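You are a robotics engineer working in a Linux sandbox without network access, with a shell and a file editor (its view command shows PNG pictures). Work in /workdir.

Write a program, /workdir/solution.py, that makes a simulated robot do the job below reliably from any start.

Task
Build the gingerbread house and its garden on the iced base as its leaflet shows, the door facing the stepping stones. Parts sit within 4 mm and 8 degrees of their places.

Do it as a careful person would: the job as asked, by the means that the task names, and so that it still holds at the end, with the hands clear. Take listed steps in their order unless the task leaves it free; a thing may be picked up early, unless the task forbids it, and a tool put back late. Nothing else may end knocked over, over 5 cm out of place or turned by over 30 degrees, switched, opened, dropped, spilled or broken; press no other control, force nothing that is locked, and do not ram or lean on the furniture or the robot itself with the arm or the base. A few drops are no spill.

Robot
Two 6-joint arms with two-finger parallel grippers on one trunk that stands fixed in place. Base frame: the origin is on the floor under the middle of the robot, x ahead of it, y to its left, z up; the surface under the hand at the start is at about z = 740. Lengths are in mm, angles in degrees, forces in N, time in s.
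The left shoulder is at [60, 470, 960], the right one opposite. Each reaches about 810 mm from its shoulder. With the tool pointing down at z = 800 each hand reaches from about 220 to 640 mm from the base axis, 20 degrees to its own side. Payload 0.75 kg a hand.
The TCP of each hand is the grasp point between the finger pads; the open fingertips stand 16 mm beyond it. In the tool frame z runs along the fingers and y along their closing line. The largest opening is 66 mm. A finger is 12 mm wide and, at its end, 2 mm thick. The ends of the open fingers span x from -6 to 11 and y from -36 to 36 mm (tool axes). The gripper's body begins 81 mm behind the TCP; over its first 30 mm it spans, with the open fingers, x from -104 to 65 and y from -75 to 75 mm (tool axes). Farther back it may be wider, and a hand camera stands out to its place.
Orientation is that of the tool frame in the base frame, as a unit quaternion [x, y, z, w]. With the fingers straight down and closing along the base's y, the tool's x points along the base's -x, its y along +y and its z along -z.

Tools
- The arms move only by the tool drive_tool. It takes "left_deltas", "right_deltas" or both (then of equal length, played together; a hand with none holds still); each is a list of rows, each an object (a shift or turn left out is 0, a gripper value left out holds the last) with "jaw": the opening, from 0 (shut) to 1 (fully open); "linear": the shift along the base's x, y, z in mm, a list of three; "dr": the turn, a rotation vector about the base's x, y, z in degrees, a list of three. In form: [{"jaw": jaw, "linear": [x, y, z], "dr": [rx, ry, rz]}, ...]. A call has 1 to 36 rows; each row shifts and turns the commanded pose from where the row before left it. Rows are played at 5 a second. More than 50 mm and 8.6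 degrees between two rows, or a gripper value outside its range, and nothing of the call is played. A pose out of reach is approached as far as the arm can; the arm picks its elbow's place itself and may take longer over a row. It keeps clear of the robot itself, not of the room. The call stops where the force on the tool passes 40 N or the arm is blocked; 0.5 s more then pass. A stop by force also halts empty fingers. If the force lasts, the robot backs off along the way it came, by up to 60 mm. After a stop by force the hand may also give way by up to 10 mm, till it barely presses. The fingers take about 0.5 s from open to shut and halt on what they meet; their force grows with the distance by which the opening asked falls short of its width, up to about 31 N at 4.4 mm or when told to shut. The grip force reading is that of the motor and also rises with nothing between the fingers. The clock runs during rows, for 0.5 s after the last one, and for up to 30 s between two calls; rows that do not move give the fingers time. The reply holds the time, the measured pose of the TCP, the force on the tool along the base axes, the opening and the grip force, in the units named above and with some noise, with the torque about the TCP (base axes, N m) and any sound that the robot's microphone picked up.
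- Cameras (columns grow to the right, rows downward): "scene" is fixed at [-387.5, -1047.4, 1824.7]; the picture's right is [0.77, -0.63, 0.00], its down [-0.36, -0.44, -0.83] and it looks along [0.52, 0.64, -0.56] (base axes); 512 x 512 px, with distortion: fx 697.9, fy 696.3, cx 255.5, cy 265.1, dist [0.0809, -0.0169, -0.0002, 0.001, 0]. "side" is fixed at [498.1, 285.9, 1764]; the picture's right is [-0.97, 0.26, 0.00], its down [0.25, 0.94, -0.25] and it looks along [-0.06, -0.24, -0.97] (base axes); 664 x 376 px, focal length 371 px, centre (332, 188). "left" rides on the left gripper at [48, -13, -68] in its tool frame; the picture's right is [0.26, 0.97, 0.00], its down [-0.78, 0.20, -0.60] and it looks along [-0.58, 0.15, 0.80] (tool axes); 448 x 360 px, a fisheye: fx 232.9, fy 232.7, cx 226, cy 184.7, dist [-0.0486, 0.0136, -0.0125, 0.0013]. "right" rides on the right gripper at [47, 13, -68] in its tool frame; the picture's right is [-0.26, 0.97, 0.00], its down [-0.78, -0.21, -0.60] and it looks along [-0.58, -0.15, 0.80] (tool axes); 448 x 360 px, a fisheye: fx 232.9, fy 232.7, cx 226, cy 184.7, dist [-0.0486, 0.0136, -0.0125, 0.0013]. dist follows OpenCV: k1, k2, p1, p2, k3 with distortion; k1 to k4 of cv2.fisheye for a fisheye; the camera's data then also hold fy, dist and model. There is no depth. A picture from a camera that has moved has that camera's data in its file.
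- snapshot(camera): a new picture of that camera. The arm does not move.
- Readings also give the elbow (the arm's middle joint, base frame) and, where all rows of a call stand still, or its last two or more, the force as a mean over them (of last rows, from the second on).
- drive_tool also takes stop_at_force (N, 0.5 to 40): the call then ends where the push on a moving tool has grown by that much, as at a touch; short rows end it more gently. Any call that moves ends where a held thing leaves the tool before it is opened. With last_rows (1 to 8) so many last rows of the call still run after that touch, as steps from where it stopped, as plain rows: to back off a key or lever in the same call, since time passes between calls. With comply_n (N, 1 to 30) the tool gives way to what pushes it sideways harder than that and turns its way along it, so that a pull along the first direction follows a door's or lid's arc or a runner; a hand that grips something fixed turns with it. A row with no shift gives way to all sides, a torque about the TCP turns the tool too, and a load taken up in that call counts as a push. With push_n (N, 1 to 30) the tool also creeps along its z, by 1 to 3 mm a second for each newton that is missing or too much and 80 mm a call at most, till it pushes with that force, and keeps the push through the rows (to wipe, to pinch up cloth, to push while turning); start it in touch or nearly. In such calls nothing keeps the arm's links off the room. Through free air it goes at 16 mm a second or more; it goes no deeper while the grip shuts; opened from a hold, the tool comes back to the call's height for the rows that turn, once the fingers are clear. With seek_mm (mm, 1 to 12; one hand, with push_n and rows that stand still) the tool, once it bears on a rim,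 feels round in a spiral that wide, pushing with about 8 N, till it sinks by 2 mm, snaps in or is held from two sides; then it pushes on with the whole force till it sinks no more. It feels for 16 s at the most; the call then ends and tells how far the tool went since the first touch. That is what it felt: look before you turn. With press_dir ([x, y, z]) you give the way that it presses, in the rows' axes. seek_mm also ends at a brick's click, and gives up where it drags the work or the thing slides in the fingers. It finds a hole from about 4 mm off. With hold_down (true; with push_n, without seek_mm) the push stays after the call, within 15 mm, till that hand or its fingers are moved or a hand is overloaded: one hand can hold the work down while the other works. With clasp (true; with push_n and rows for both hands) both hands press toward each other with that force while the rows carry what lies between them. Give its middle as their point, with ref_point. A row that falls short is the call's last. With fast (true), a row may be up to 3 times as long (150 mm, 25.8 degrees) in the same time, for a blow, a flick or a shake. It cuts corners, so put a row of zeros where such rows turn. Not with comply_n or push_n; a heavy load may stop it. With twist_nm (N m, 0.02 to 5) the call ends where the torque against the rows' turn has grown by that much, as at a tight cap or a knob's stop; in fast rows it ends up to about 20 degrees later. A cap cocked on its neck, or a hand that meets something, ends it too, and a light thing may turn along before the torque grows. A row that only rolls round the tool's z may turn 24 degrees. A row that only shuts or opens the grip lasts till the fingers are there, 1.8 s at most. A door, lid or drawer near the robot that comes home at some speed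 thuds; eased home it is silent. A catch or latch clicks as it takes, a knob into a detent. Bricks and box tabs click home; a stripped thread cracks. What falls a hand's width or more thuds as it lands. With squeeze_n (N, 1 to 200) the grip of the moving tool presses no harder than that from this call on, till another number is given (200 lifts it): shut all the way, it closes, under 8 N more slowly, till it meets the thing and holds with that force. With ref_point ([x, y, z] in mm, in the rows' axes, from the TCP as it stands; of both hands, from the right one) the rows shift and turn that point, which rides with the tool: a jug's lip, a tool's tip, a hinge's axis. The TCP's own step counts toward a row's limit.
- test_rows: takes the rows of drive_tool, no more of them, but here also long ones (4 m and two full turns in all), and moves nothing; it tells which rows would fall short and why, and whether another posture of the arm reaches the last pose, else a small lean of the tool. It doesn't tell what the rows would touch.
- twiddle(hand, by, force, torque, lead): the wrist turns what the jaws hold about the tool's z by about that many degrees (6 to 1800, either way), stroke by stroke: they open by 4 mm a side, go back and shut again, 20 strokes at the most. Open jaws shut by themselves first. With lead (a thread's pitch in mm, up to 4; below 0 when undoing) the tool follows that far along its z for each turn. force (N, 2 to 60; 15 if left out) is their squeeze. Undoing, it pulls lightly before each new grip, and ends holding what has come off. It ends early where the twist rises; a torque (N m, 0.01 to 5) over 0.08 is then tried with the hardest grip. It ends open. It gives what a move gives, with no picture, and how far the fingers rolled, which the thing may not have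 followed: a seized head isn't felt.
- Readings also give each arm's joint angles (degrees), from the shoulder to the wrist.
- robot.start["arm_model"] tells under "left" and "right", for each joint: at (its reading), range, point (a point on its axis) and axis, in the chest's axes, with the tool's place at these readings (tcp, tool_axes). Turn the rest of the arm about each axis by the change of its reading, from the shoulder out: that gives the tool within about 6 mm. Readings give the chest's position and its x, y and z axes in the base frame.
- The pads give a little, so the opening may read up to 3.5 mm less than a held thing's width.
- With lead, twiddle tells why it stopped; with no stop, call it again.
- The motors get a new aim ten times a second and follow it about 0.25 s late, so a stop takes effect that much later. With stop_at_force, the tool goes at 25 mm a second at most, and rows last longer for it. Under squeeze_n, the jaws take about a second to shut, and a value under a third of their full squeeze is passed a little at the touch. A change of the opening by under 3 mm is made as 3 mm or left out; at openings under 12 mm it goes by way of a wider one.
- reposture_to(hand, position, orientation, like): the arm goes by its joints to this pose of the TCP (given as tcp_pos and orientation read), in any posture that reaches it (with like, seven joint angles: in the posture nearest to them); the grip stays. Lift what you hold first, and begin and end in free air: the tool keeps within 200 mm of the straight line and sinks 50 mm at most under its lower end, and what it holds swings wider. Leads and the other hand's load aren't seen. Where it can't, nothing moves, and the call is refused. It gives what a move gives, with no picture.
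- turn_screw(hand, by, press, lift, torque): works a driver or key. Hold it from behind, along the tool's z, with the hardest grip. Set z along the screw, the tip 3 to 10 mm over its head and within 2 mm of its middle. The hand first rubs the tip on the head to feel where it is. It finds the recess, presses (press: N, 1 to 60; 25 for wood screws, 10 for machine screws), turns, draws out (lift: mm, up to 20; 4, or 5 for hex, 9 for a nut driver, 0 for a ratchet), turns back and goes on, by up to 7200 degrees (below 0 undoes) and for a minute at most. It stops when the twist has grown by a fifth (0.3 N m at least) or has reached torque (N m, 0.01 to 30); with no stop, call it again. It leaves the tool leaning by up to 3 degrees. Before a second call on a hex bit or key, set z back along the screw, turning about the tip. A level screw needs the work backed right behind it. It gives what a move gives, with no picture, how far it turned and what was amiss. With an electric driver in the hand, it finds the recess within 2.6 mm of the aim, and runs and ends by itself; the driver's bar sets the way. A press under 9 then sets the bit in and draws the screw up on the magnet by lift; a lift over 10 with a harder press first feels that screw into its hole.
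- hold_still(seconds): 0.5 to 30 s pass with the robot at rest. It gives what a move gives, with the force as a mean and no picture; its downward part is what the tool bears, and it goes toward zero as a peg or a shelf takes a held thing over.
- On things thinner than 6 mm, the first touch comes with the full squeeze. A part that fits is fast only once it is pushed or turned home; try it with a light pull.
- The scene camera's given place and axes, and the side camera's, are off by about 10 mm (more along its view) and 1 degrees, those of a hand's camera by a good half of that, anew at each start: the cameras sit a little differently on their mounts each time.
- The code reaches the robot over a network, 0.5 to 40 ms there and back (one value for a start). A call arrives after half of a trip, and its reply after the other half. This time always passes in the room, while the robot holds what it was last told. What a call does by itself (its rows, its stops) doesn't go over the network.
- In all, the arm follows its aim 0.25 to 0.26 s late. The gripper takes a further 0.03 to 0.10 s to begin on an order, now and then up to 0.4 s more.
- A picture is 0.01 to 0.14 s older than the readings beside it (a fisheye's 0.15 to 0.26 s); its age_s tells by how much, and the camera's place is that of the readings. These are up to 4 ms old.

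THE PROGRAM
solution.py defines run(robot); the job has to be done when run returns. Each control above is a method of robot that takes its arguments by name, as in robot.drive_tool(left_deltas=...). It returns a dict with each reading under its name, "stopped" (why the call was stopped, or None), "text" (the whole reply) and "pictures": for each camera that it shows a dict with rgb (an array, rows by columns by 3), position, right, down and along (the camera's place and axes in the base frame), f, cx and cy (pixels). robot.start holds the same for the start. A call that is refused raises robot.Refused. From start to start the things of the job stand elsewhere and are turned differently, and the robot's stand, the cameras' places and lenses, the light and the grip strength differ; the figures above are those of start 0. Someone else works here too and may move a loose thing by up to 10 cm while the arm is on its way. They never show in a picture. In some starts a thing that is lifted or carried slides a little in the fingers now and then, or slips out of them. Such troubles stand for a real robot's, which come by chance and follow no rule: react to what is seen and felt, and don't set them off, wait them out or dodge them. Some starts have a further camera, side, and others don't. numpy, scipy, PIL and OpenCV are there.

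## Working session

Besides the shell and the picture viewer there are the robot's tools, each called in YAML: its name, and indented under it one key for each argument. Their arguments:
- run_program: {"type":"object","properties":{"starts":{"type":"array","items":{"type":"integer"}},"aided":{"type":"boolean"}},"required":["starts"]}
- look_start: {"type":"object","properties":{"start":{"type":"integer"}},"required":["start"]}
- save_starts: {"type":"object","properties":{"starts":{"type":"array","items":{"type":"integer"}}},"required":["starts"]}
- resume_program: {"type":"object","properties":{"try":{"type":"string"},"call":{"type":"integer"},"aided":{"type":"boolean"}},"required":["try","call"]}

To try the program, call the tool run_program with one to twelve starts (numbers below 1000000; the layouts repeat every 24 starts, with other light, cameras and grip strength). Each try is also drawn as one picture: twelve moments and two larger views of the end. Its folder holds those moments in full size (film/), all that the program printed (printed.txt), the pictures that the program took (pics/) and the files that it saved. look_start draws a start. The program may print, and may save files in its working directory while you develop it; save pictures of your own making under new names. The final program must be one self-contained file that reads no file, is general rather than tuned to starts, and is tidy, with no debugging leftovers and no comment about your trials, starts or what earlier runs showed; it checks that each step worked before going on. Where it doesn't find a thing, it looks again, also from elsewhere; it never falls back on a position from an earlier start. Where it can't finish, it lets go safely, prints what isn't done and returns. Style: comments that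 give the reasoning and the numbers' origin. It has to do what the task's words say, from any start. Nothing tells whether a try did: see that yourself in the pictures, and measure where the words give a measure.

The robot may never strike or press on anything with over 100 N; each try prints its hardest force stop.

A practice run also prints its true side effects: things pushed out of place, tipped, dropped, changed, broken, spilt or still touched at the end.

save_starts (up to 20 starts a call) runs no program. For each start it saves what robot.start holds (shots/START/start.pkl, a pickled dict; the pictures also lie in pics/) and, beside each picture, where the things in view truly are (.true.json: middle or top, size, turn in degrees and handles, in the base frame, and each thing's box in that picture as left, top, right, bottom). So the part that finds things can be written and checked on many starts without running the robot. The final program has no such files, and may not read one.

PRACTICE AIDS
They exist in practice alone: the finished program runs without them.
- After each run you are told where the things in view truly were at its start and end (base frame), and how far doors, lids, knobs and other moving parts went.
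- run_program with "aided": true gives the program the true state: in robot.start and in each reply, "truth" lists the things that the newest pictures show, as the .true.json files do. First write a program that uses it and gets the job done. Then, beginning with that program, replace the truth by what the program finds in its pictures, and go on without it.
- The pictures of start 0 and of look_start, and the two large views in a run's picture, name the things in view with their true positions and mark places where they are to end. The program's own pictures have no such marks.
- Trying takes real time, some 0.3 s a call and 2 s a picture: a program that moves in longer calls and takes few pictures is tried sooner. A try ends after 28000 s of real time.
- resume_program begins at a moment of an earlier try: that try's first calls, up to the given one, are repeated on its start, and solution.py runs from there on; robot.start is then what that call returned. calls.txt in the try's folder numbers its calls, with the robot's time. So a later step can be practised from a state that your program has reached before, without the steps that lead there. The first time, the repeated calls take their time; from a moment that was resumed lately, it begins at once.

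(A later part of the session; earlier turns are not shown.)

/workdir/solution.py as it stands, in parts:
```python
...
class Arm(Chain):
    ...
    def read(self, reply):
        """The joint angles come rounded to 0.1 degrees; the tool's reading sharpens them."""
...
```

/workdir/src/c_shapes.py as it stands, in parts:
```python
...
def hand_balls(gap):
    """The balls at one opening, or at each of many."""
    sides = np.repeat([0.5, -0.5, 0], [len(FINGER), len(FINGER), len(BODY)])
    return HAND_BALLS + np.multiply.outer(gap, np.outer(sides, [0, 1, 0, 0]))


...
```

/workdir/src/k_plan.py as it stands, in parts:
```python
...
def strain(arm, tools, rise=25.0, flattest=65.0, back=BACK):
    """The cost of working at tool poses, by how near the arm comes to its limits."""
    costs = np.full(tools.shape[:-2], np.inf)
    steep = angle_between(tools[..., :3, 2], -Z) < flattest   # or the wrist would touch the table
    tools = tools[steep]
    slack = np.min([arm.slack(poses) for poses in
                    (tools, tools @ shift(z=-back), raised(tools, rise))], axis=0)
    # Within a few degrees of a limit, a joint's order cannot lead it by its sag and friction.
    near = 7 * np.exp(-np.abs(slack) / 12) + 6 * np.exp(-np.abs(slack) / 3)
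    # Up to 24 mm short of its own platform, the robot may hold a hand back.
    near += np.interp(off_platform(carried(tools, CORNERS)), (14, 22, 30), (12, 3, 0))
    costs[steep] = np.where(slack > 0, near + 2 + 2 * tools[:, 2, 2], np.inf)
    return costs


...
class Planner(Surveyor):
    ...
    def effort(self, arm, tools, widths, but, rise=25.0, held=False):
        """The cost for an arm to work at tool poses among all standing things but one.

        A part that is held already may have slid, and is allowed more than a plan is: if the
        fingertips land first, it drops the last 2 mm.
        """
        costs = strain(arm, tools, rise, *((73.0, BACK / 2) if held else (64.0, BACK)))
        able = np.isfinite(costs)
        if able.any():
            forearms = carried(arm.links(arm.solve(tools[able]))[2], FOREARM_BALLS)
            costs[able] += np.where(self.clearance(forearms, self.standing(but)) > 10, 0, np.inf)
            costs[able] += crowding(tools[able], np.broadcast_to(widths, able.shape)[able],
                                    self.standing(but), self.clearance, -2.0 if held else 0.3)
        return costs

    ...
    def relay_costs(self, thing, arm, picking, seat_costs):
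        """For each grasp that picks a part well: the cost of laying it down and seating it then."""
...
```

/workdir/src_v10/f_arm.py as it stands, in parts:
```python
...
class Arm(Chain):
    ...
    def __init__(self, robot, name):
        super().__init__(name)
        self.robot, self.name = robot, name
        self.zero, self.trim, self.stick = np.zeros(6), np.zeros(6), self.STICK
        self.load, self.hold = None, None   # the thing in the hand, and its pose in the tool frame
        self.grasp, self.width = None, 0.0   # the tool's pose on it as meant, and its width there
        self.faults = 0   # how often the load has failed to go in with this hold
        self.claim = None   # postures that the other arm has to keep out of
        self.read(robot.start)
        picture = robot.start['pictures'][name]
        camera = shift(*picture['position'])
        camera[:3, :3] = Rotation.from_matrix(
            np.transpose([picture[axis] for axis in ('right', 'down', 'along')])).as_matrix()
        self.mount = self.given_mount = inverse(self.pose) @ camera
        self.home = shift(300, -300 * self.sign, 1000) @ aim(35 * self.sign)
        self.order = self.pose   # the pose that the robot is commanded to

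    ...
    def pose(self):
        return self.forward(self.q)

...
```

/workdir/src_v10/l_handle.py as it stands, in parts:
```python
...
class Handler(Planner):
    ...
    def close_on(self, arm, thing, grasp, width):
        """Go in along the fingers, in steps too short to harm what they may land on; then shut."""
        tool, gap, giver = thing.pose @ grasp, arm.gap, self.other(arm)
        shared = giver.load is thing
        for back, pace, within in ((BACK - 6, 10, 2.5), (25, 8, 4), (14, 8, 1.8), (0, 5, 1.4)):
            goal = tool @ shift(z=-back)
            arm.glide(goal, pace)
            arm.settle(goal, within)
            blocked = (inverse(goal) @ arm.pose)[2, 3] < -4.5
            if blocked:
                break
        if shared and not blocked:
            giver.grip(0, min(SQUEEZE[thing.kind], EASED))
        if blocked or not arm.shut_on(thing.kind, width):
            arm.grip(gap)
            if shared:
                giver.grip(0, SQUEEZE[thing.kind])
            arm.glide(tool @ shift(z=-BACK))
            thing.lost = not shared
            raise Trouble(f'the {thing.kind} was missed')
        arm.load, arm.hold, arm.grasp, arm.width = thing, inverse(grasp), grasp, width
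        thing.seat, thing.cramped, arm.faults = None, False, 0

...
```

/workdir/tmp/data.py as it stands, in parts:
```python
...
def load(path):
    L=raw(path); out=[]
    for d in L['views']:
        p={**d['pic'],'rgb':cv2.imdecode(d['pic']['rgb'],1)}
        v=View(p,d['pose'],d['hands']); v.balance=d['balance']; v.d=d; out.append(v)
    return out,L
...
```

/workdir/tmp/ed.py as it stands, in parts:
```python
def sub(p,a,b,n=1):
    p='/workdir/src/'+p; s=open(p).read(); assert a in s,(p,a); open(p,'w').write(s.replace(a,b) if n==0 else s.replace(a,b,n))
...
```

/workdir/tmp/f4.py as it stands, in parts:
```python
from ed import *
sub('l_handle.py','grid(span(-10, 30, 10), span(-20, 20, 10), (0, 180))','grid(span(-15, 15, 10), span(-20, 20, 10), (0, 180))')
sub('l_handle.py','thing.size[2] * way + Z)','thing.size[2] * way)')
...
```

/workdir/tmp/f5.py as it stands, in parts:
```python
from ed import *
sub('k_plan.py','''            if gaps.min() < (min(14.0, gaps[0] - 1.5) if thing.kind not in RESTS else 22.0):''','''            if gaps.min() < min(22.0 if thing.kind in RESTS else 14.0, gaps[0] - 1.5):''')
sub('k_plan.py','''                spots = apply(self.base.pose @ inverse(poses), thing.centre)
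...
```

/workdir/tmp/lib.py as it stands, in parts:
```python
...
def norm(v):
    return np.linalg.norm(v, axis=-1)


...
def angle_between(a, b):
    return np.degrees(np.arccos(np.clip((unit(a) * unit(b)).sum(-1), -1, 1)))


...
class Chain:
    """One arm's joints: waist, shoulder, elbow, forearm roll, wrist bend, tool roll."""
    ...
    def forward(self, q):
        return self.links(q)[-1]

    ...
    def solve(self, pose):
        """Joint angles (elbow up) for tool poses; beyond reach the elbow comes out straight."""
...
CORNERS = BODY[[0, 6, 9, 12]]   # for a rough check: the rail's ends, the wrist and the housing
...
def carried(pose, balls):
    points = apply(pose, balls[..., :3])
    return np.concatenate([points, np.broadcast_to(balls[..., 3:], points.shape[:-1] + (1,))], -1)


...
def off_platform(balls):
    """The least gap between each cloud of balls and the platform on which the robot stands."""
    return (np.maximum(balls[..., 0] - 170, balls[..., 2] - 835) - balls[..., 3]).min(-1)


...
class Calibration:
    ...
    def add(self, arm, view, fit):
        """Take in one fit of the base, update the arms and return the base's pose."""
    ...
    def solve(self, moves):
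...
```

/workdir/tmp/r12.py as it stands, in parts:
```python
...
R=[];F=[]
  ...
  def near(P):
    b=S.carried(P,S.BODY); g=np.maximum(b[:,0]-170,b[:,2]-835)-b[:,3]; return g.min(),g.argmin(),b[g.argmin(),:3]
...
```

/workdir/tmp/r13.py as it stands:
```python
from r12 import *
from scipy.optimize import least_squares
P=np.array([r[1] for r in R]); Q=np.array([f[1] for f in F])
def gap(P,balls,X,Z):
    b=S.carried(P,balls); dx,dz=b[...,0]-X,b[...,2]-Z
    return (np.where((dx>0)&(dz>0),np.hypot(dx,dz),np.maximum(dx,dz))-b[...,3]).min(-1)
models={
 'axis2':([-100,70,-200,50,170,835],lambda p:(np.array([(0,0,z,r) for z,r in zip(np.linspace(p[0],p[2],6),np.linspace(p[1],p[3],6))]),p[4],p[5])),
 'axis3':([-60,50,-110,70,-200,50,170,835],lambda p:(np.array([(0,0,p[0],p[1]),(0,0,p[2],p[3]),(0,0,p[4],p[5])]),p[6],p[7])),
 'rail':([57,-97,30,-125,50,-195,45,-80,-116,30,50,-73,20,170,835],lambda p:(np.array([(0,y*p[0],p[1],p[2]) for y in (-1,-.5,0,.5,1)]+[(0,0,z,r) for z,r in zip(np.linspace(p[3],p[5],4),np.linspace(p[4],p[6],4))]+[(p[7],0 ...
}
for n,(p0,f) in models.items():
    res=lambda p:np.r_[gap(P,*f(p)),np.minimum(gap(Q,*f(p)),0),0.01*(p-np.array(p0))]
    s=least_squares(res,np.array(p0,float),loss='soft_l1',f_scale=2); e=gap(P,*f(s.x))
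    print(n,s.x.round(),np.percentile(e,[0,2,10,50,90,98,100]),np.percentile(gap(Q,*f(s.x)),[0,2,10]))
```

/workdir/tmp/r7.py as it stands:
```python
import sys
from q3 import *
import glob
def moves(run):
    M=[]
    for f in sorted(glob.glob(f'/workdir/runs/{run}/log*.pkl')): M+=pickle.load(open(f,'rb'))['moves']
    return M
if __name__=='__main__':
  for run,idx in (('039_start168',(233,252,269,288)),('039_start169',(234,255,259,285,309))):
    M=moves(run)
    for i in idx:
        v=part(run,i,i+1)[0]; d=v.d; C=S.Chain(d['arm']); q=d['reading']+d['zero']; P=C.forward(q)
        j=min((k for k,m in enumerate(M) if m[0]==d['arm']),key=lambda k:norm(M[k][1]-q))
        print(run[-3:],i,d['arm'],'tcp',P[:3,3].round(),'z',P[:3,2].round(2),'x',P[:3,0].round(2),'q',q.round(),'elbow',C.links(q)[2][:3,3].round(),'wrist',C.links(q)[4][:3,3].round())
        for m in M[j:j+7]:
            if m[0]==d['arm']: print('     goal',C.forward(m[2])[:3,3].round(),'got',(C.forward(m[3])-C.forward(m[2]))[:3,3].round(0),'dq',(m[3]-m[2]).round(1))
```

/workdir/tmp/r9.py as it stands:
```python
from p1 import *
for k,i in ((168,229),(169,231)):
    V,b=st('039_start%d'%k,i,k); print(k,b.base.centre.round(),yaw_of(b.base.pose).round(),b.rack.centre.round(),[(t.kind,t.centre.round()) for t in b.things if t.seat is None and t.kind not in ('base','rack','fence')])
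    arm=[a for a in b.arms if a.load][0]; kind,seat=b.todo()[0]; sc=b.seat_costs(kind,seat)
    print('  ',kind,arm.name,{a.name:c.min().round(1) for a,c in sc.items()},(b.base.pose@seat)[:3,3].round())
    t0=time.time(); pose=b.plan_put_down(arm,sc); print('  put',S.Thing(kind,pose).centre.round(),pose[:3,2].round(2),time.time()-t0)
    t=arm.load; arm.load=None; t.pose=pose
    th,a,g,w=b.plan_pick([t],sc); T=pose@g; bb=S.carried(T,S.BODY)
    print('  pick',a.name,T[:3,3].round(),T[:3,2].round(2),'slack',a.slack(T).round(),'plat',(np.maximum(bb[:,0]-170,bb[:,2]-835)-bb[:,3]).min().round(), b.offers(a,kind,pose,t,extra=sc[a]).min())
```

```bash
cd /workdir/tmp; cat >> r13.py <<'E'
def f5(p):
    return np.array([(p[0],y*p[1],p[2],p[3]) for y in (-1,1)]+[(p[4],0,p[5],p[6]),(p[7],0,p[8],p[9]),(p[10],0,p[11],p[12]),(p[13],0,p[14],p[15])]),170,835
best=None; rg=np.random.default_rng(0)
for _ in range(12):
    p0=np.array([0,40,-66,44, 0,-148,67, 0,-195,45, -94,-124,36, 61,-89,15.]); p1=p0+rg.normal(size=16)*12
    s=least_squares(lambda p:np.r_[gap(P,*f5(p)),np.minimum(gap(Q,*f5(p)),0),0.02*(p-p0)],p1,loss='soft_l1',f_scale=2)
    if best is None or s.cost<best.cost: best=s
e=gap(P,*f5(best.x)); print(f5(best.x)[0].round(),np.percentile(e,[0,2,10,50,90,98,100]),np.percentile(gap(Q,*f5(best.x)),[0,2,10]))
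KB=f5(best.x)[0]
from r7 import moves
import glob,os
T=[]
for d in sorted(glob.glob('/workdir/runs/03[5-9]_*')):
    run=os.path.basename(d); M=moves(run)
    if not M: continue
    for k,m in enumerate(M):
        C=S.Chain(m[0]); G=C.forward(m[2]); g=gap(G,KB,170,835)
        if g<20: T.append((run[-3:],g,S.norm((C.forward(m[3])-G)[:3,3])))
for lo in range(-20,20,4):
    t=[x for x in T if lo<=x[1]<lo+4]; print(lo,len(t),sum(x[2]>5 for x in t),collections.Counter(x[0] for x in t if x[2]>5).most_common(5),collections.Counter(x[0] for x in t if x[2]<=5).most_common(4))
E
python3 r13.py | tail -n 17
```

```text
rail [  40.  -66.   44. -148.   67. -195.   45.  -94. -124.   36.   61.  -89.   15.  169.  832.] [-13.65  -9.18  -4.45   0.17   5.23   9.65  14.03] [-7.37 -2.47  0.26]
[[   0.  -40.  -67.   43.]
 [   0.   40.  -67.   43.]
 [ -14.    0. -153.   74.]
 [   0.    0. -196.   46.]
 [ -94.    0. -126.   35.]
 [  61.    0.  -90.   14.]] [-13.87  -9.49  -4.43   0.21   4.97  10.17  13.35] [-8.1  -2.46  0.47]
-20 6 0 [] [('138', 2), ('162', 2), ('167', 2)]
-16 13 0 [] [('167', 8), ('137', 2), ('138', 2), ('159', 1)]
-12 34 0 [] [('137', 8), ('154', 5), ('167', 5), ('162', 4)]
-8 60 0 [] [('136', 17), ('160', 8), ('137', 6), ('149', 4)]
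-4 102 2 [('139', 2)] [('139', 15), ('173', 11), ('137', 10), ('134', 9)]
0 144 22 [('168', 16), ('150', 3), ('136', 1), ('157', 1), ('160', 1)] [('139', 33), ('137', 9), ('149', 8), ('165', 8)]
4 201 10 [('168', 4), ('169', 4), ('134', 1), ('139', 1)] [('139', 30), ('168', 14), ('173', 14), ('165', 12)]
8 221 26 [('169', 23), ('141', 1), ('150', 1), ('168', 1)] [('139', 29), ('141', 17), ('166', 13), ('173', 12)]
12 242 2 [('135', 1), ('163', 1)] [('141', 33), ('134', 19), ('139', 18), ('157', 17)]
16 247 4 [('142', 1), ('150', 1), ('158', 1), ('168', 1)] [('141', 21), ('134', 14), ('157', 13), ('169', 13)]
```

```bash
cd /workdir/tmp; cat > r14.py <<'E'
from r7 import *
import os,collections
KB=np.array([[0,-40,-67,43],[0,40,-67,43],[-14,0,-153,74],[0,0,-196,46],[-94,0,-126,35],[61,0,-90,14.]])
def gap(P,balls,X=170,Z=835):
    b=S.carried(P,balls); dx,dz=b[...,0]-X,b[...,2]-Z
    return (np.where((dx>0)&(dz>0),np.hypot(dx,dz),np.maximum(dx,dz))-b[...,3])
T=[]
for d in sorted(glob.glob('/workdir/runs/03[5-9]_*')):
    for f in sorted(glob.glob(d+'/log*.pkl'))[1:]:
        L=pickle.load(open(f,'rb')); z={v['arm']:v['zero'] for v in L['views']}
        for m in L['moves']:
            if m[0] not in z: continue
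            C=S.Chain(m[0]); G=C.forward(m[2]-z[m[0]]); P=C.forward(m[3]-z[m[0]]); g=gap(G,KB)
            if g.min()<20: T.append((d[-3:],g.min(),norm((P-G)[:3,3]),gap(P,KB).min(),g.argmin(),m[0],G,m[2]-z[m[0]],gap(G,S.BODY).min()))
for lo in range(-20,20,4):
    t=[x for x in T if lo<=x[1]<lo+4]; print(lo,len(t),sum(x[2]>5 for x in t),collections.Counter(x[0] for x in t if x[2]>5).most_common(5),collections.Counter(x[0] for x in t if x[2]<=5).most_common(4))
seen=set()
for x in sorted(T,key=lambda x:x[1]):
    if (x[1]<-5 or x[2]>6) and (x[0],x[5]) not in seen:
        seen.add((x[0],x[5])); print(x[0],x[5][0],'gap %.0f miss %.0f got %.0f ball %d old %.0f'%(*x[1:5],x[8]),x[6][:3,3].round(),x[6][:3,2].round(2),x[6][:3,0].round(2),x[7].round())
E
python3 r14.py
```

```text
-20 13 0 [] [('154', 6), ('137', 3), ('167', 3), ('138', 1)]
-16 16 0 [] [('162', 4), ('138', 3), ('167', 3), ('134', 2)]
-12 29 1 [('169', 1)] [('167', 7), ('137', 4), ('134', 3), ('154', 3)]
-8 82 13 [('169', 7), ('168', 4), ('139', 2)] [('139', 12), ('134', 8), ('160', 8), ('136', 5)]
-4 151 32 [('169', 19), ('168', 13)] [('139', 27), ('136', 23), ('137', 11), ('173', 9)]
0 162 6 [('168', 3), ('134', 1), ('136', 1), ('160', 1)] [('139', 29), ('137', 17), ('168', 15), ('149', 12)]
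4 180 4 [('139', 1), ('150', 1), ('168', 1), ('169', 1)] [('139', 30), ('136', 15), ('173', 15), ('134', 14)]
8 177 2 [('157', 1), ('158', 1)] [('139', 16), ('169', 15), ('166', 12), ('142', 11)]
12 187 4 [('134', 1), ('135', 1), ('142', 1), ('163', 1)] [('141', 20), ('139', 14), ('134', 12), ('136', 9)]
16 193 2 [('141', 1), ('168', 1)] [('141', 22), ('135', 11), ('156', 11), ('144', 10)]
138 r gap -29 miss 1 got -30 ball 1 old 2 [225. 159. 780.] [ 0.02  0.54 -0.84] [ 0.09 -0.84 -0.54] [ 73.  54.  63.  15.  32. -33.]
167 l gap -27 miss 2 got -25 ball 0 old 20 [218. -65. 782.] [-0.03 -0.22 -0.97] [ 0.17  0.96 -0.23] [ 71.  46.  74.   8.  49. -33.]
162 r gap -24 miss 2 got -24 ball 1 old 19 [230.  22. 783.] [ 0.08  0.04 -1.  ] [ 0.12 -0.99 -0.03] [ 72.  44.  77.  -4.  55. -22.]
137 r gap -20 miss 1 got -20 ball 1 old 6 [258. 124. 808.] [ 0.52  0.47 -0.71] [-0.24 -0.72 -0.65] [ 79.  47.  77. -57.  30.  59.]
154 l gap -19 miss 3 got -19 ball 1 old 8 [ 234. -106.  774.] [ 0.01 -0.31 -0.95] [-0.13 -0.94  0.31] [ 71.  52.  64.   8.  46. 149.]
158 l gap -15 miss 3 got -13 ball 0 old 21 [236. -50. 779.] [ 0.01  0.01 -1.  ] [0.09 1.   0.01] [ 71.  52.  61.  -1.  68. -24.]
134 l gap -14 miss 2 got -12 ball 0 old 19 [237. -51. 778.] [-0.02 -0.17 -0.98] [ 0.05  0.98 -0.17] [ 70.  46.  74.   6.  51. -26.]
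167 r gap -13 miss 3 got -11 ball 1 old 11 [263.  22. 804.] [ 0.48  0.32 -0.82] [-0.31 -0.81 -0.49] [ 76.  35.  97. -51.  30.  53.]
149 l gap -12 miss 3 got -11 ball 0 old 20 [238.  -1. 776.] [-0.01  0.03 -1.  ] [0.06 1.   0.03] [ 69.  45.  77.   0.  60. -24.]
163 r gap -11 miss 3 got -9 ball 1 old 6 [267. -24. 804.] [ 0.5   0.51 -0.7 ] [-0.3  -0.66 -0.69] [  73.   29.  118. -115.   21.  122.]
169 l gap -9 miss 22 got -9 ball 0 old -4 [ 245. -125.  779.] [ 0.02 -0.76 -0.65] [ 0.06  0.65 -0.76] [  68.   48.   86.   95.   16. -113.]
137 l gap -9 miss 2 got -9 ball 0 old 23 [240. -46. 778.] [-0.04 -0.15 -0.99] [ 0.05  0.99 -0.15] [ 69.  47.  73.   6.  53. -27.]
150 l gap -9 miss 3 got -7 ball 0 old 22 [242. -11. 778.] [-0.   -0.02 -1.  ] [ 0.08  1.   -0.02] [ 69.  45.  76.   1.  58. -26.]
139 l gap -8 miss 4 got -7 ball 1 old 20 [ 244. -111.  777.] [-0.   -0.13 -0.99] [-0.02 -0.99  0.13] [ 72.  62.  41.   3.  69. 160.]
136 l gap -7 miss 4 got -7 ball 1 old 17 [ 241. -159.  779.] [-0.05 -0.33 -0.94] [-0.24 -0.91  0.34] [ 71.  67.  34.  10.  61. 144.]
160 r gap -7 miss 2 got -7 ball 1 old 24 [ 247. -121.  787.] [ 0.06  0.26 -0.96] [-0.02 -0.96 -0.26] [ 60.  21. 122.  12.  23. -39.]
160 l gap -7 miss 2 got -6 ball 1 old 15 [ 243. -163.  777.] [-0.02 -0.35 -0.94] [-0.22 -0.91  0.34] [ 72.  67.  34.   9.  60. 145.]
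173 l gap -6 miss 2 got -4 ball 0 old 22 [245.   1. 775.] [-0.02  0.   -1.  ] [0.03 1.   0.  ] [ 68.  44.  78.   1.  59. -24.]
156 l gap -6 miss 2 got -5 ball 0 old 30 [244.  84. 788.] [ 0.05 -0.15 -0.99] [-0.28  0.95 -0.15] [ 64.  27. 109.   2.  35. -11.]
163 l gap -5 miss 2 got -5 ball 1 old 21 [ 247. -115.  776.] [-0.   -0.16 -0.99] [ 0.01 -0.99  0.16] [ 71.  62.  42.   3.  67. 161.]
139 r gap -5 miss 0 got -5 ball 1 old 13 [271.  65. 810.] [ 0.52  0.45 -0.73] [-0.32 -0.68 -0.65] [ 76.  39.  93. -68.  25.  75.]
168 l gap -4 miss 11 got -2 ball 1 old 7 [ 239. -193.  763.] [-0.13 -0.69 -0.72] [ 0.2  -0.72  0.66] [ 69.  64.  52.  44.  32. 136.]
157 l gap 10 miss 7 got 6 ball 4 old 23 [ 292. -158.  785.] [ 0.21 -0.38 -0.9 ] [ 0.61 -0.67  0.43] [  71.   63.   42.   -6.   49. -155.]
135 l gap 14 miss 7 got 13 ball 1 old 23 [ 265. -136.  784.] [ 0.13 -0.39 -0.91] [-0.65 -0.73  0.21] [ 71.  55.  57.   0.  44. 122.]
141 r gap 19 miss 6 got 21 ball 1 old 26 [286.  71. 814.] [ 0.53  0.42 -0.74] [-0.57 -0.47 -0.68] [ 75.  40.  89. -61.  28.  86.]
```

```bash
cd /workdir/tmp; grep -n -B3 -A3 "^FINGER\|^FOREARM_BALLS" ../src/c_shapes.py; cat > r15.py <<'E'
from r12 import *
def gap(P,balls,X=170,Z=835):
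    b=S.carried(P,balls); dx,dz=b[...,0]-X,b[...,2]-Z
    return (np.where((dx>0)&(dz>0),np.hypot(dx,dz),np.maximum(dx,dz))-b[...,3])
P=np.array([r[1] for r in R]); Q=np.array([f[1] for f in F]); H=S.hand_balls(66)
g=gap(P,H); f=gap(Q,H)
for i in np.unique(g.argmin(1)):
    a=g.min(1)[g.argmin(1)==i]; c=f.min(1)[f.argmin(1)==i]; print(H[i].round(),len(a),np.percentile(a,[0,10,50,90,100]).round(),'free',len(c),np.sort(c)[:4].round())
i=np.argsort(-g.min(1))[:25]
for j in i[::2]: print(g[j].min().round(),P[j][:3,3].round(),P[j][:3,2],P[j][:3,0],R[j][0],R[j][2])
E
python3 r15.py | tail -n +2
```

```text
158-    return np.array(balls)
159-
160-
161:FINGER = finger_balls()
162-BODY = np.array([(0, y, -97, 21) for y in span(-57, 57, 19)]                     # rail
163-                + [(0, 0, z, 34) for z in (-125, -160, -195)]                    # motor, wrist
164-                + [(-45, 0, -122, 20), (-80, -6, -116, 26), (-80, 6, -116, 26)]  # housing
--
202-    return np.array(points), np.array(normals)
203-
204-
205:FOREARM_BALLS = np.array([(0, 0, z, 38.0) for z in span(0, 300, 37.5)])
206-PART_BALLS = {kind: np.vstack([part_balls(solid) + [*solid.at, 0] for solid in solids])
207-              for kind, solids in SOLIDS.items()}
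[-1. 34. 14.  1.] 1 [12. 12. 12. 12. 12.] free 1 [17.]
[ 8. 34. 14.  1.] 3 [ 9.  9. 10. 10. 10.] free 0 []
[-11.  45. -34.   8.] 4 [10. 10. 12. 13. 13.] free 0 []
[ 14.  45. -34.   8.] 2 [10. 10. 11. 12. 12.] free 0 []
[-12.  47. -44.   9.] 18 [10. 10. 12. 14. 15.] free 2 [37. 40.]
[ -3.  47. -44.   9.] 1 [11. 11. 11. 11. 11.] free 0 []
[ 15.  47. -44.   9.] 13 [ 8.  9. 11. 13. 14.] free 1 [11.]
[-14.  49. -56.  11.] 18 [10. 10. 13. 14. 15.] free 7 [15. 17. 17. 18.]
[ 17.  49. -56.  11.] 11 [ 9. 10. 13. 13. 16.] free 1 [38.]
[-14.  49. -70.  11.] 3 [ 9.  9. 10. 11. 11.] free 3 [12. 23. 27.]
[ 17.  49. -70.  11.] 3 [ 8.  9. 10. 11. 12.] free 0 []
[ -1. -34.  14.   1.] 6 [ 9.  9. 10. 12. 13.] free 0 []
[  8. -34.  14.   1.] 6 [ 7.  8.  9. 10. 11.] free 2 [28. 31.]
[-11. -45. -34.   8.] 2 [ 9.  9.  9. 10. 10.] free 1 [18.]
[ 14. -45. -34.   8.] 2 [ 9.  9. 10. 11. 11.] free 0 []
[-12. -47. -44.   9.] 15 [ 9. 10. 13. 13. 15.] free 0 []
[ 15. -47. -44.   9.] 14 [10. 10. 10. 12. 13.] free 0 []
[-14. -49. -56.  11.] 19 [ 8. 10. 13. 14. 16.] free 7 [14. 15. 16. 17.]
[ 17. -49. -56.  11.] 9 [10. 11. 12. 14. 17.] free 1 [10.]
[ 17. -49. -70.  11.] 2 [7. 7. 7. 7. 7.] free 0 []
[  0. -57. -97.  21.] 26 [ 4.  7. 12. 16. 16.] free 27 [29. 36. 37. 38.]
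[  0.  57. -97.  21.] 24 [ 6.  7. 12. 16. 17.] free 25 [12. 19. 27. 36.]
[ -80.   -6. -116.   26.] 9 [-4. -2. 11. 15. 16.] free 27 [13. 15. 15. 17.]
[ -80.    6. -116.   26.] 14 [-5. -3.  6. 15. 16.] free 29 [ 0.  4. 10. 10.]
[ 50. -13. -73.  14.] 30 [-10.  -6.   7.  12.  12.] free 16 [-11.  -9.  -5.  -4.]
[ 50.  13. -73.  14.] 28 [-13.  -7.   4.   9.  12.] free 16 [-18. -12.  -8.  -7.]
17.0 [ 245. -199.  762.] [-0.03  0.13 -0.99] [-0.59  0.79  0.12] right [-1.  0.  0.]
16.0 [247.  30. 761.] [-0.03  0.09 -1.  ] [-0.48  0.87  0.1 ] right [-1.  0.  0.]
16.0 [274. 152. 775.] [-0.01  0.82 -0.57] [0.74 0.39 0.54] right [-1.  0.  0.]
16.0 [315.  -3. 760.] [ 0.32 -0.37 -0.87] [ 0.78 -0.42  0.47] left [-1.  0.  0.]
16.0 [244. -92. 756.] [-0.05  0.16 -0.99] [-0.49 -0.87 -0.11] right [-1.  0.  0.]
16.0 [247. -20. 771.] [-0.07 -0.76 -0.64] [ 0.39 -0.62  0.69] left [-1.  0.  0.]
16.0 [231.  85. 767.] [-0.13 -0.55 -0.83] [ 0.75  0.49 -0.44] left [-1.  0.  0.]
15.0 [ 260. -299.  769.] [ 0.12  0.05 -0.99] [-0.39 -0.91 -0.09] right [-1.  0.  0.]
15.0 [227. 123. 757.] [-0.3   0.48 -0.83] [0.14 0.88 0.46] right [-1.  0.  0.]
15.0 [220. -80. 787.] [-0.25 -0.72 -0.65] [ 0.79  0.24 -0.56] left [-1.  0.  0.]
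15.0 [250. 130. 781.] [ 0.    0.74 -0.67] [ 0.63 -0.52 -0.58] right [-1.  0.  0.]
14.0 [237. 249. 787.] [ 0.05 -0.13 -0.99] [ 0.81  0.58 -0.03] left [-1.  0.  0.]
14.0 [231.  92. 788.] [-0.38  0.75 -0.54] [0.77 0.58 0.26] right [-1.  0.  0.]
```

```bash
cd /workdir/tmp; python3 - <<'E'
from ed import *
sub('k_plan.py','''    # Up to 24 mm short of its own platform, the robot may hold a hand back.
    near += np.interp(off_platform(carried(tools, CORNERS)), (14, 22, 30), (12, 3, 0))
''','''    # The robot holds a hand back 7 to 16 mm short of its platform, going by its own readings.
    close = np.flatnonzero(off_platform(carried(tools, CORNERS)) < 45)
    hands = carried(arm.forward(arm.solve(tools[close]) - arm.zero), hand_balls(36))
    near[close] += np.interp(off_platform(hands), (5, 11, 18), (14, 5, 0))
''')
E
cd ..; python3 build.py; cd tmp; (ONLY=1 python3 r11.py 168:lollipop 144:lollipop > a.txt &  python3 r11.py 169:stem 150:stem > b.txt; wait); cat a.txt b.txt; python3 r9.py; (python3 fake2.py 1 5 6 > a.txt 2>&1 &  python3 fake2.py 15 21 7 > b.txt 2>&1; wait); cat a.txt b.txt | sed -E 's/\[ +/[/g; s/ +/ /g; s/\.//g'
```

```text
168 228 lollipop {'left': np.float64(0.6), 'right': np.float64(inf)} [array([ 388., -203.,  775.])]
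   pick right [ 386. -203.  802.] tilt 62 slack 34 plat 24, 21.5s put [310. -90. 748.] tilt 0 slack 29
   pick left [305. -64. 760.] tilt 24 slack 21 plat 18, 1.3s seat 1.7
144 270 lollipop {'left': np.float64(0.6), 'right': np.float64(inf)} [array([ 388., -203.,  775.])]
   pick right [ 385. -203.  803.] tilt 62 slack 34 plat 26, 18.3s put [ 285. -115.  748.] tilt 0 slack 34
   pick left [285. -88. 761.] tilt 20 slack 16 plat 37, 1.2s seat 1.6
169 230 stem {'left': np.float64(2.0), 'right': np.float64(8.5)} [array([ 421., -167.,  748.])]
   pick right [ 416. -164.  759.] tilt 3 slack 28 plat 151, 1.9s put [ 335. -140.  749.] tilt 1 slack 35
   pick left [ 329. -133.  759.] tilt 49 slack 9 plat 30, 0.3s seat 2.1
150 226 stem {'left': np.float64(2.1), 'right': np.float64(2.7)} [array([207.,   3., 749.])]
   pick right [203.   4. 760.] tilt 15 slack 23 plat 26, 12.2s put [ 510. -365.  749.] tilt 14 slack 33
   pick right [ 508. -372.  757.] tilt 49 slack 28 plat 238, 6.3s put [ 385. -115.  762.] tilt 50 slack 32
   pick right [ 385. -120.  773.] tilt 10 slack 33 plat 135, 0.4s seat 2.3
168 [365.  71. 749.] -179.0 [459. 316. 748.] [('leaflet', array([812.,  21., 875.])), ('block', array([ 399., -177.,  750.])), ('lollipop', array([ 545., -281.,  747.])), ('lollipop', array([ 387., -204.,  799.])), ('cap', array([ 383., -245.,  768.]))]
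   lollipop right {'left': np.float64(0.6), 'right': np.float64(inf)} [448. 125. 796.]
  put [ 310. -237.  748.] [-0.34  0.92  0.18] 3.5416414737701416
  pick left [ 298. -208.  759.] [ 0.24 -0.66 -0.71] slack 1.0 plat 31.0 14.57356450528308
169 [359.  79. 749.] -179.0 [490. 316. 746.] [('leaflet', array([842.,  50., 875.])), ('block', array([ 494., -179.,  749.])), ('lollipop', array([ 375., -117.,  748.])), ('lollipop', array([280., -87., 748.])), ('cap', array([ 453., -236.,  766.])), ('stem', array([ 419., -165.,  771.]))]
   stem right {'left': np.float64(2.0), 'right': np.float64(8.5)} [315. 124. 744.]
  put [ 285. -214.  749.] [ 0.    0.99 -0.16] 5.50856351852417
  pick left [ 285. -204.  759.] [ 0.   -0.76 -0.65] slack 2.0 plat 37.0 16.33625133570915
1 loll:R_ stem:R_ base [-200 0] wall:L>L1 wall:L>L1 wind:L>L1 door:L>L0 roof:R>R2 roof:R_ roof:R>R2 cand:R>R2 foot:L>L1 foot:L>L0 poin:L~>R3 poin:L~>R8 stem:R>R7 loll:L>L2 loll:R_ loll:L>L2 cap:R>R3 fenc:L>L2 fenc:L>L1 fenc:L>L1 | 1102 s sim, 131 cpu
5 loll:L_ loll:L_ base [-180 20] wall:L>L0 wall:L>L1 wind:L>L0 door:L>L0 roof:R>R1 roof:R_ roof:L>L0 cand:R>R4 foot:L>L3 foot:L>L1 poin:L~>R2 poin:L~>R4 stem:R>R2 loll:L>L1 loll:R>R2 cap:R>R1 fenc:L>L2 fenc:L>L1 fenc:L>L1 | 1059 s sim, 95 cpu
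6 stem:L_ base [-180 60] wall:L>L0 wall:L>L1 wind:L>L0 door:L>L0 roof:R>R1 roof:R_ roof:L>L0 cand:R>R4 foot:L>L3 foot:L>L1 poin:L~>R2 poin:L~>R3 stem:R>R2 loll:L>L2 loll:R>R4 cap:R>R2 fenc:L>L2 fenc:L>L1 fenc:L>L1 | 1039 s sim, 91 cpu
15 base [-180 80] wall:L>L3 wall:L>L1 wind:L>L3 door:L>L1 roof:R>R1 roof:R_ roof:R>R2 cand:R>R1 foot:L>L2 foot:L>L1 poin:L~>R3 poin:L~>R7 stem:R>R5 loll:R_ loll:L>L2 loll:R>R7 cap:R>R3 fenc:L>L5 fenc:L>L10 fenc:L>L1 | 1038 s sim, 132 cpu
21 rack [-60 0] loll:R_ base [-200 40] wall:L>L0 wall:L>L1 wind:L>L0 door:L>L0 roof:R>R1 roof:R_ roof:L>L0 cand:R>R4 foot:L>L3 foot:L>L2 poin:L~>R2 poin:L~>R1 stem:R>R2 loll:R>R5 loll:R>R4 cap:R>R1 fenc:L>L2 fenc:L>L1 fenc:L>L1 rack [60 0] | 1113 s sim, 95 cpu
7 rack [-100 0] base [-180 20] wall:L>L1 wall:L>L1 wind:L>L0 door:L>L2 roof:R>R2 roof:R>R1 cand:R>R2 foot:L>L1 foot:L>L7 poin:L~~>L2 poin:L~>R6 stem:R>R3 loll:R>R1 loll:R>R2 cap:R>R2 fenc:L~>R3 fenc:L~>R4 fenc:L~>R2 rack [100 0] | 1116 s sim, 77 cpu
```

```bash
cd /workdir/tmp; python3 - <<'E'
from ed import *
sub('f_arm.py','''        self.claim = None   # postures that the other arm has to keep out of
''','''        self.claim = None   # postures that the other arm has to keep out of
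        self.barred = []   # tool poses short of which it has been held up
''')
sub('l_handle.py','''            if blocked:
                break
''','''            if blocked:
                arm.barred.append(tool)
                break
''')
sub('k_plan.py','''        able = np.isfinite(costs)
        if able.any():
            forearms''','''        for pose in arm.barred:
            costs += 4 * ((norm(tools[..., :3, 3] - pose[:3, 3]) < 25)
                          & (angle_between(tools[..., :3, 2], pose[:3, 2]) < 20))
        able = np.isfinite(costs)
        if able.any():
            forearms''')
E
cat > s1.py <<'E'
def setup(robot):
    LIMIT[0]=4000; MAXSET[0]=6
E
cd ..; python3 build.py; cd tmp; python3 fake2.py 20 | sed -E 's/\[ +/[/g; s/ +/ /g; s/\.//g'; cd ..; awk 'length>100' src/*.py; rm -rf src_v11; cp -r src src_v11; python3 build.py tmp/dbg.py tmp/e16.py tmp/s1.py; df -h /workdir | tail -1
```

```text
20 base [-180 40] wall:L>L1 wall:L>L1 wind:L>L0 door:L>L1 roof:R>R2 roof:R>R1 cand:R>R1 foot:L>L3 foot:L>L3 poin:L~>R5 poin:L~>R2 stem:R>R2 loll:R>R1 loll:R>R1 cap:R>R1 fenc:L>L4 fenc:L~>R2 fenc:L~>R1 | 984 s sim, 54 cpu
                detour = np.minimum(self.relay_costs(thing, arm, costs, seat_costs) + 22, detour + 40)
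/dev/vda        252G   11G   72G  13% /
```

```bash
cd /workdir/tmp; python3 - <<'E'
from ed import *
sub('k_plan.py','''                detour = np.minimum(self.relay_costs(thing, arm, costs, seat_costs) + 22, detour + 40)
''','''                relay = self.relay_costs(thing, arm, costs, seat_costs)
                detour = np.minimum(relay + 22, detour + 40)   # or else it takes two relays
''')
E
cd ..; awk 'length>100' src/*.py; rm -rf src_v11; cp -r src src_v11; python3 build.py tmp/dbg.py tmp/e16.py tmp/s1.py; python3 -c "import ast;ast.parse(open('solution.py').read())"
```

```text
(no output)
```

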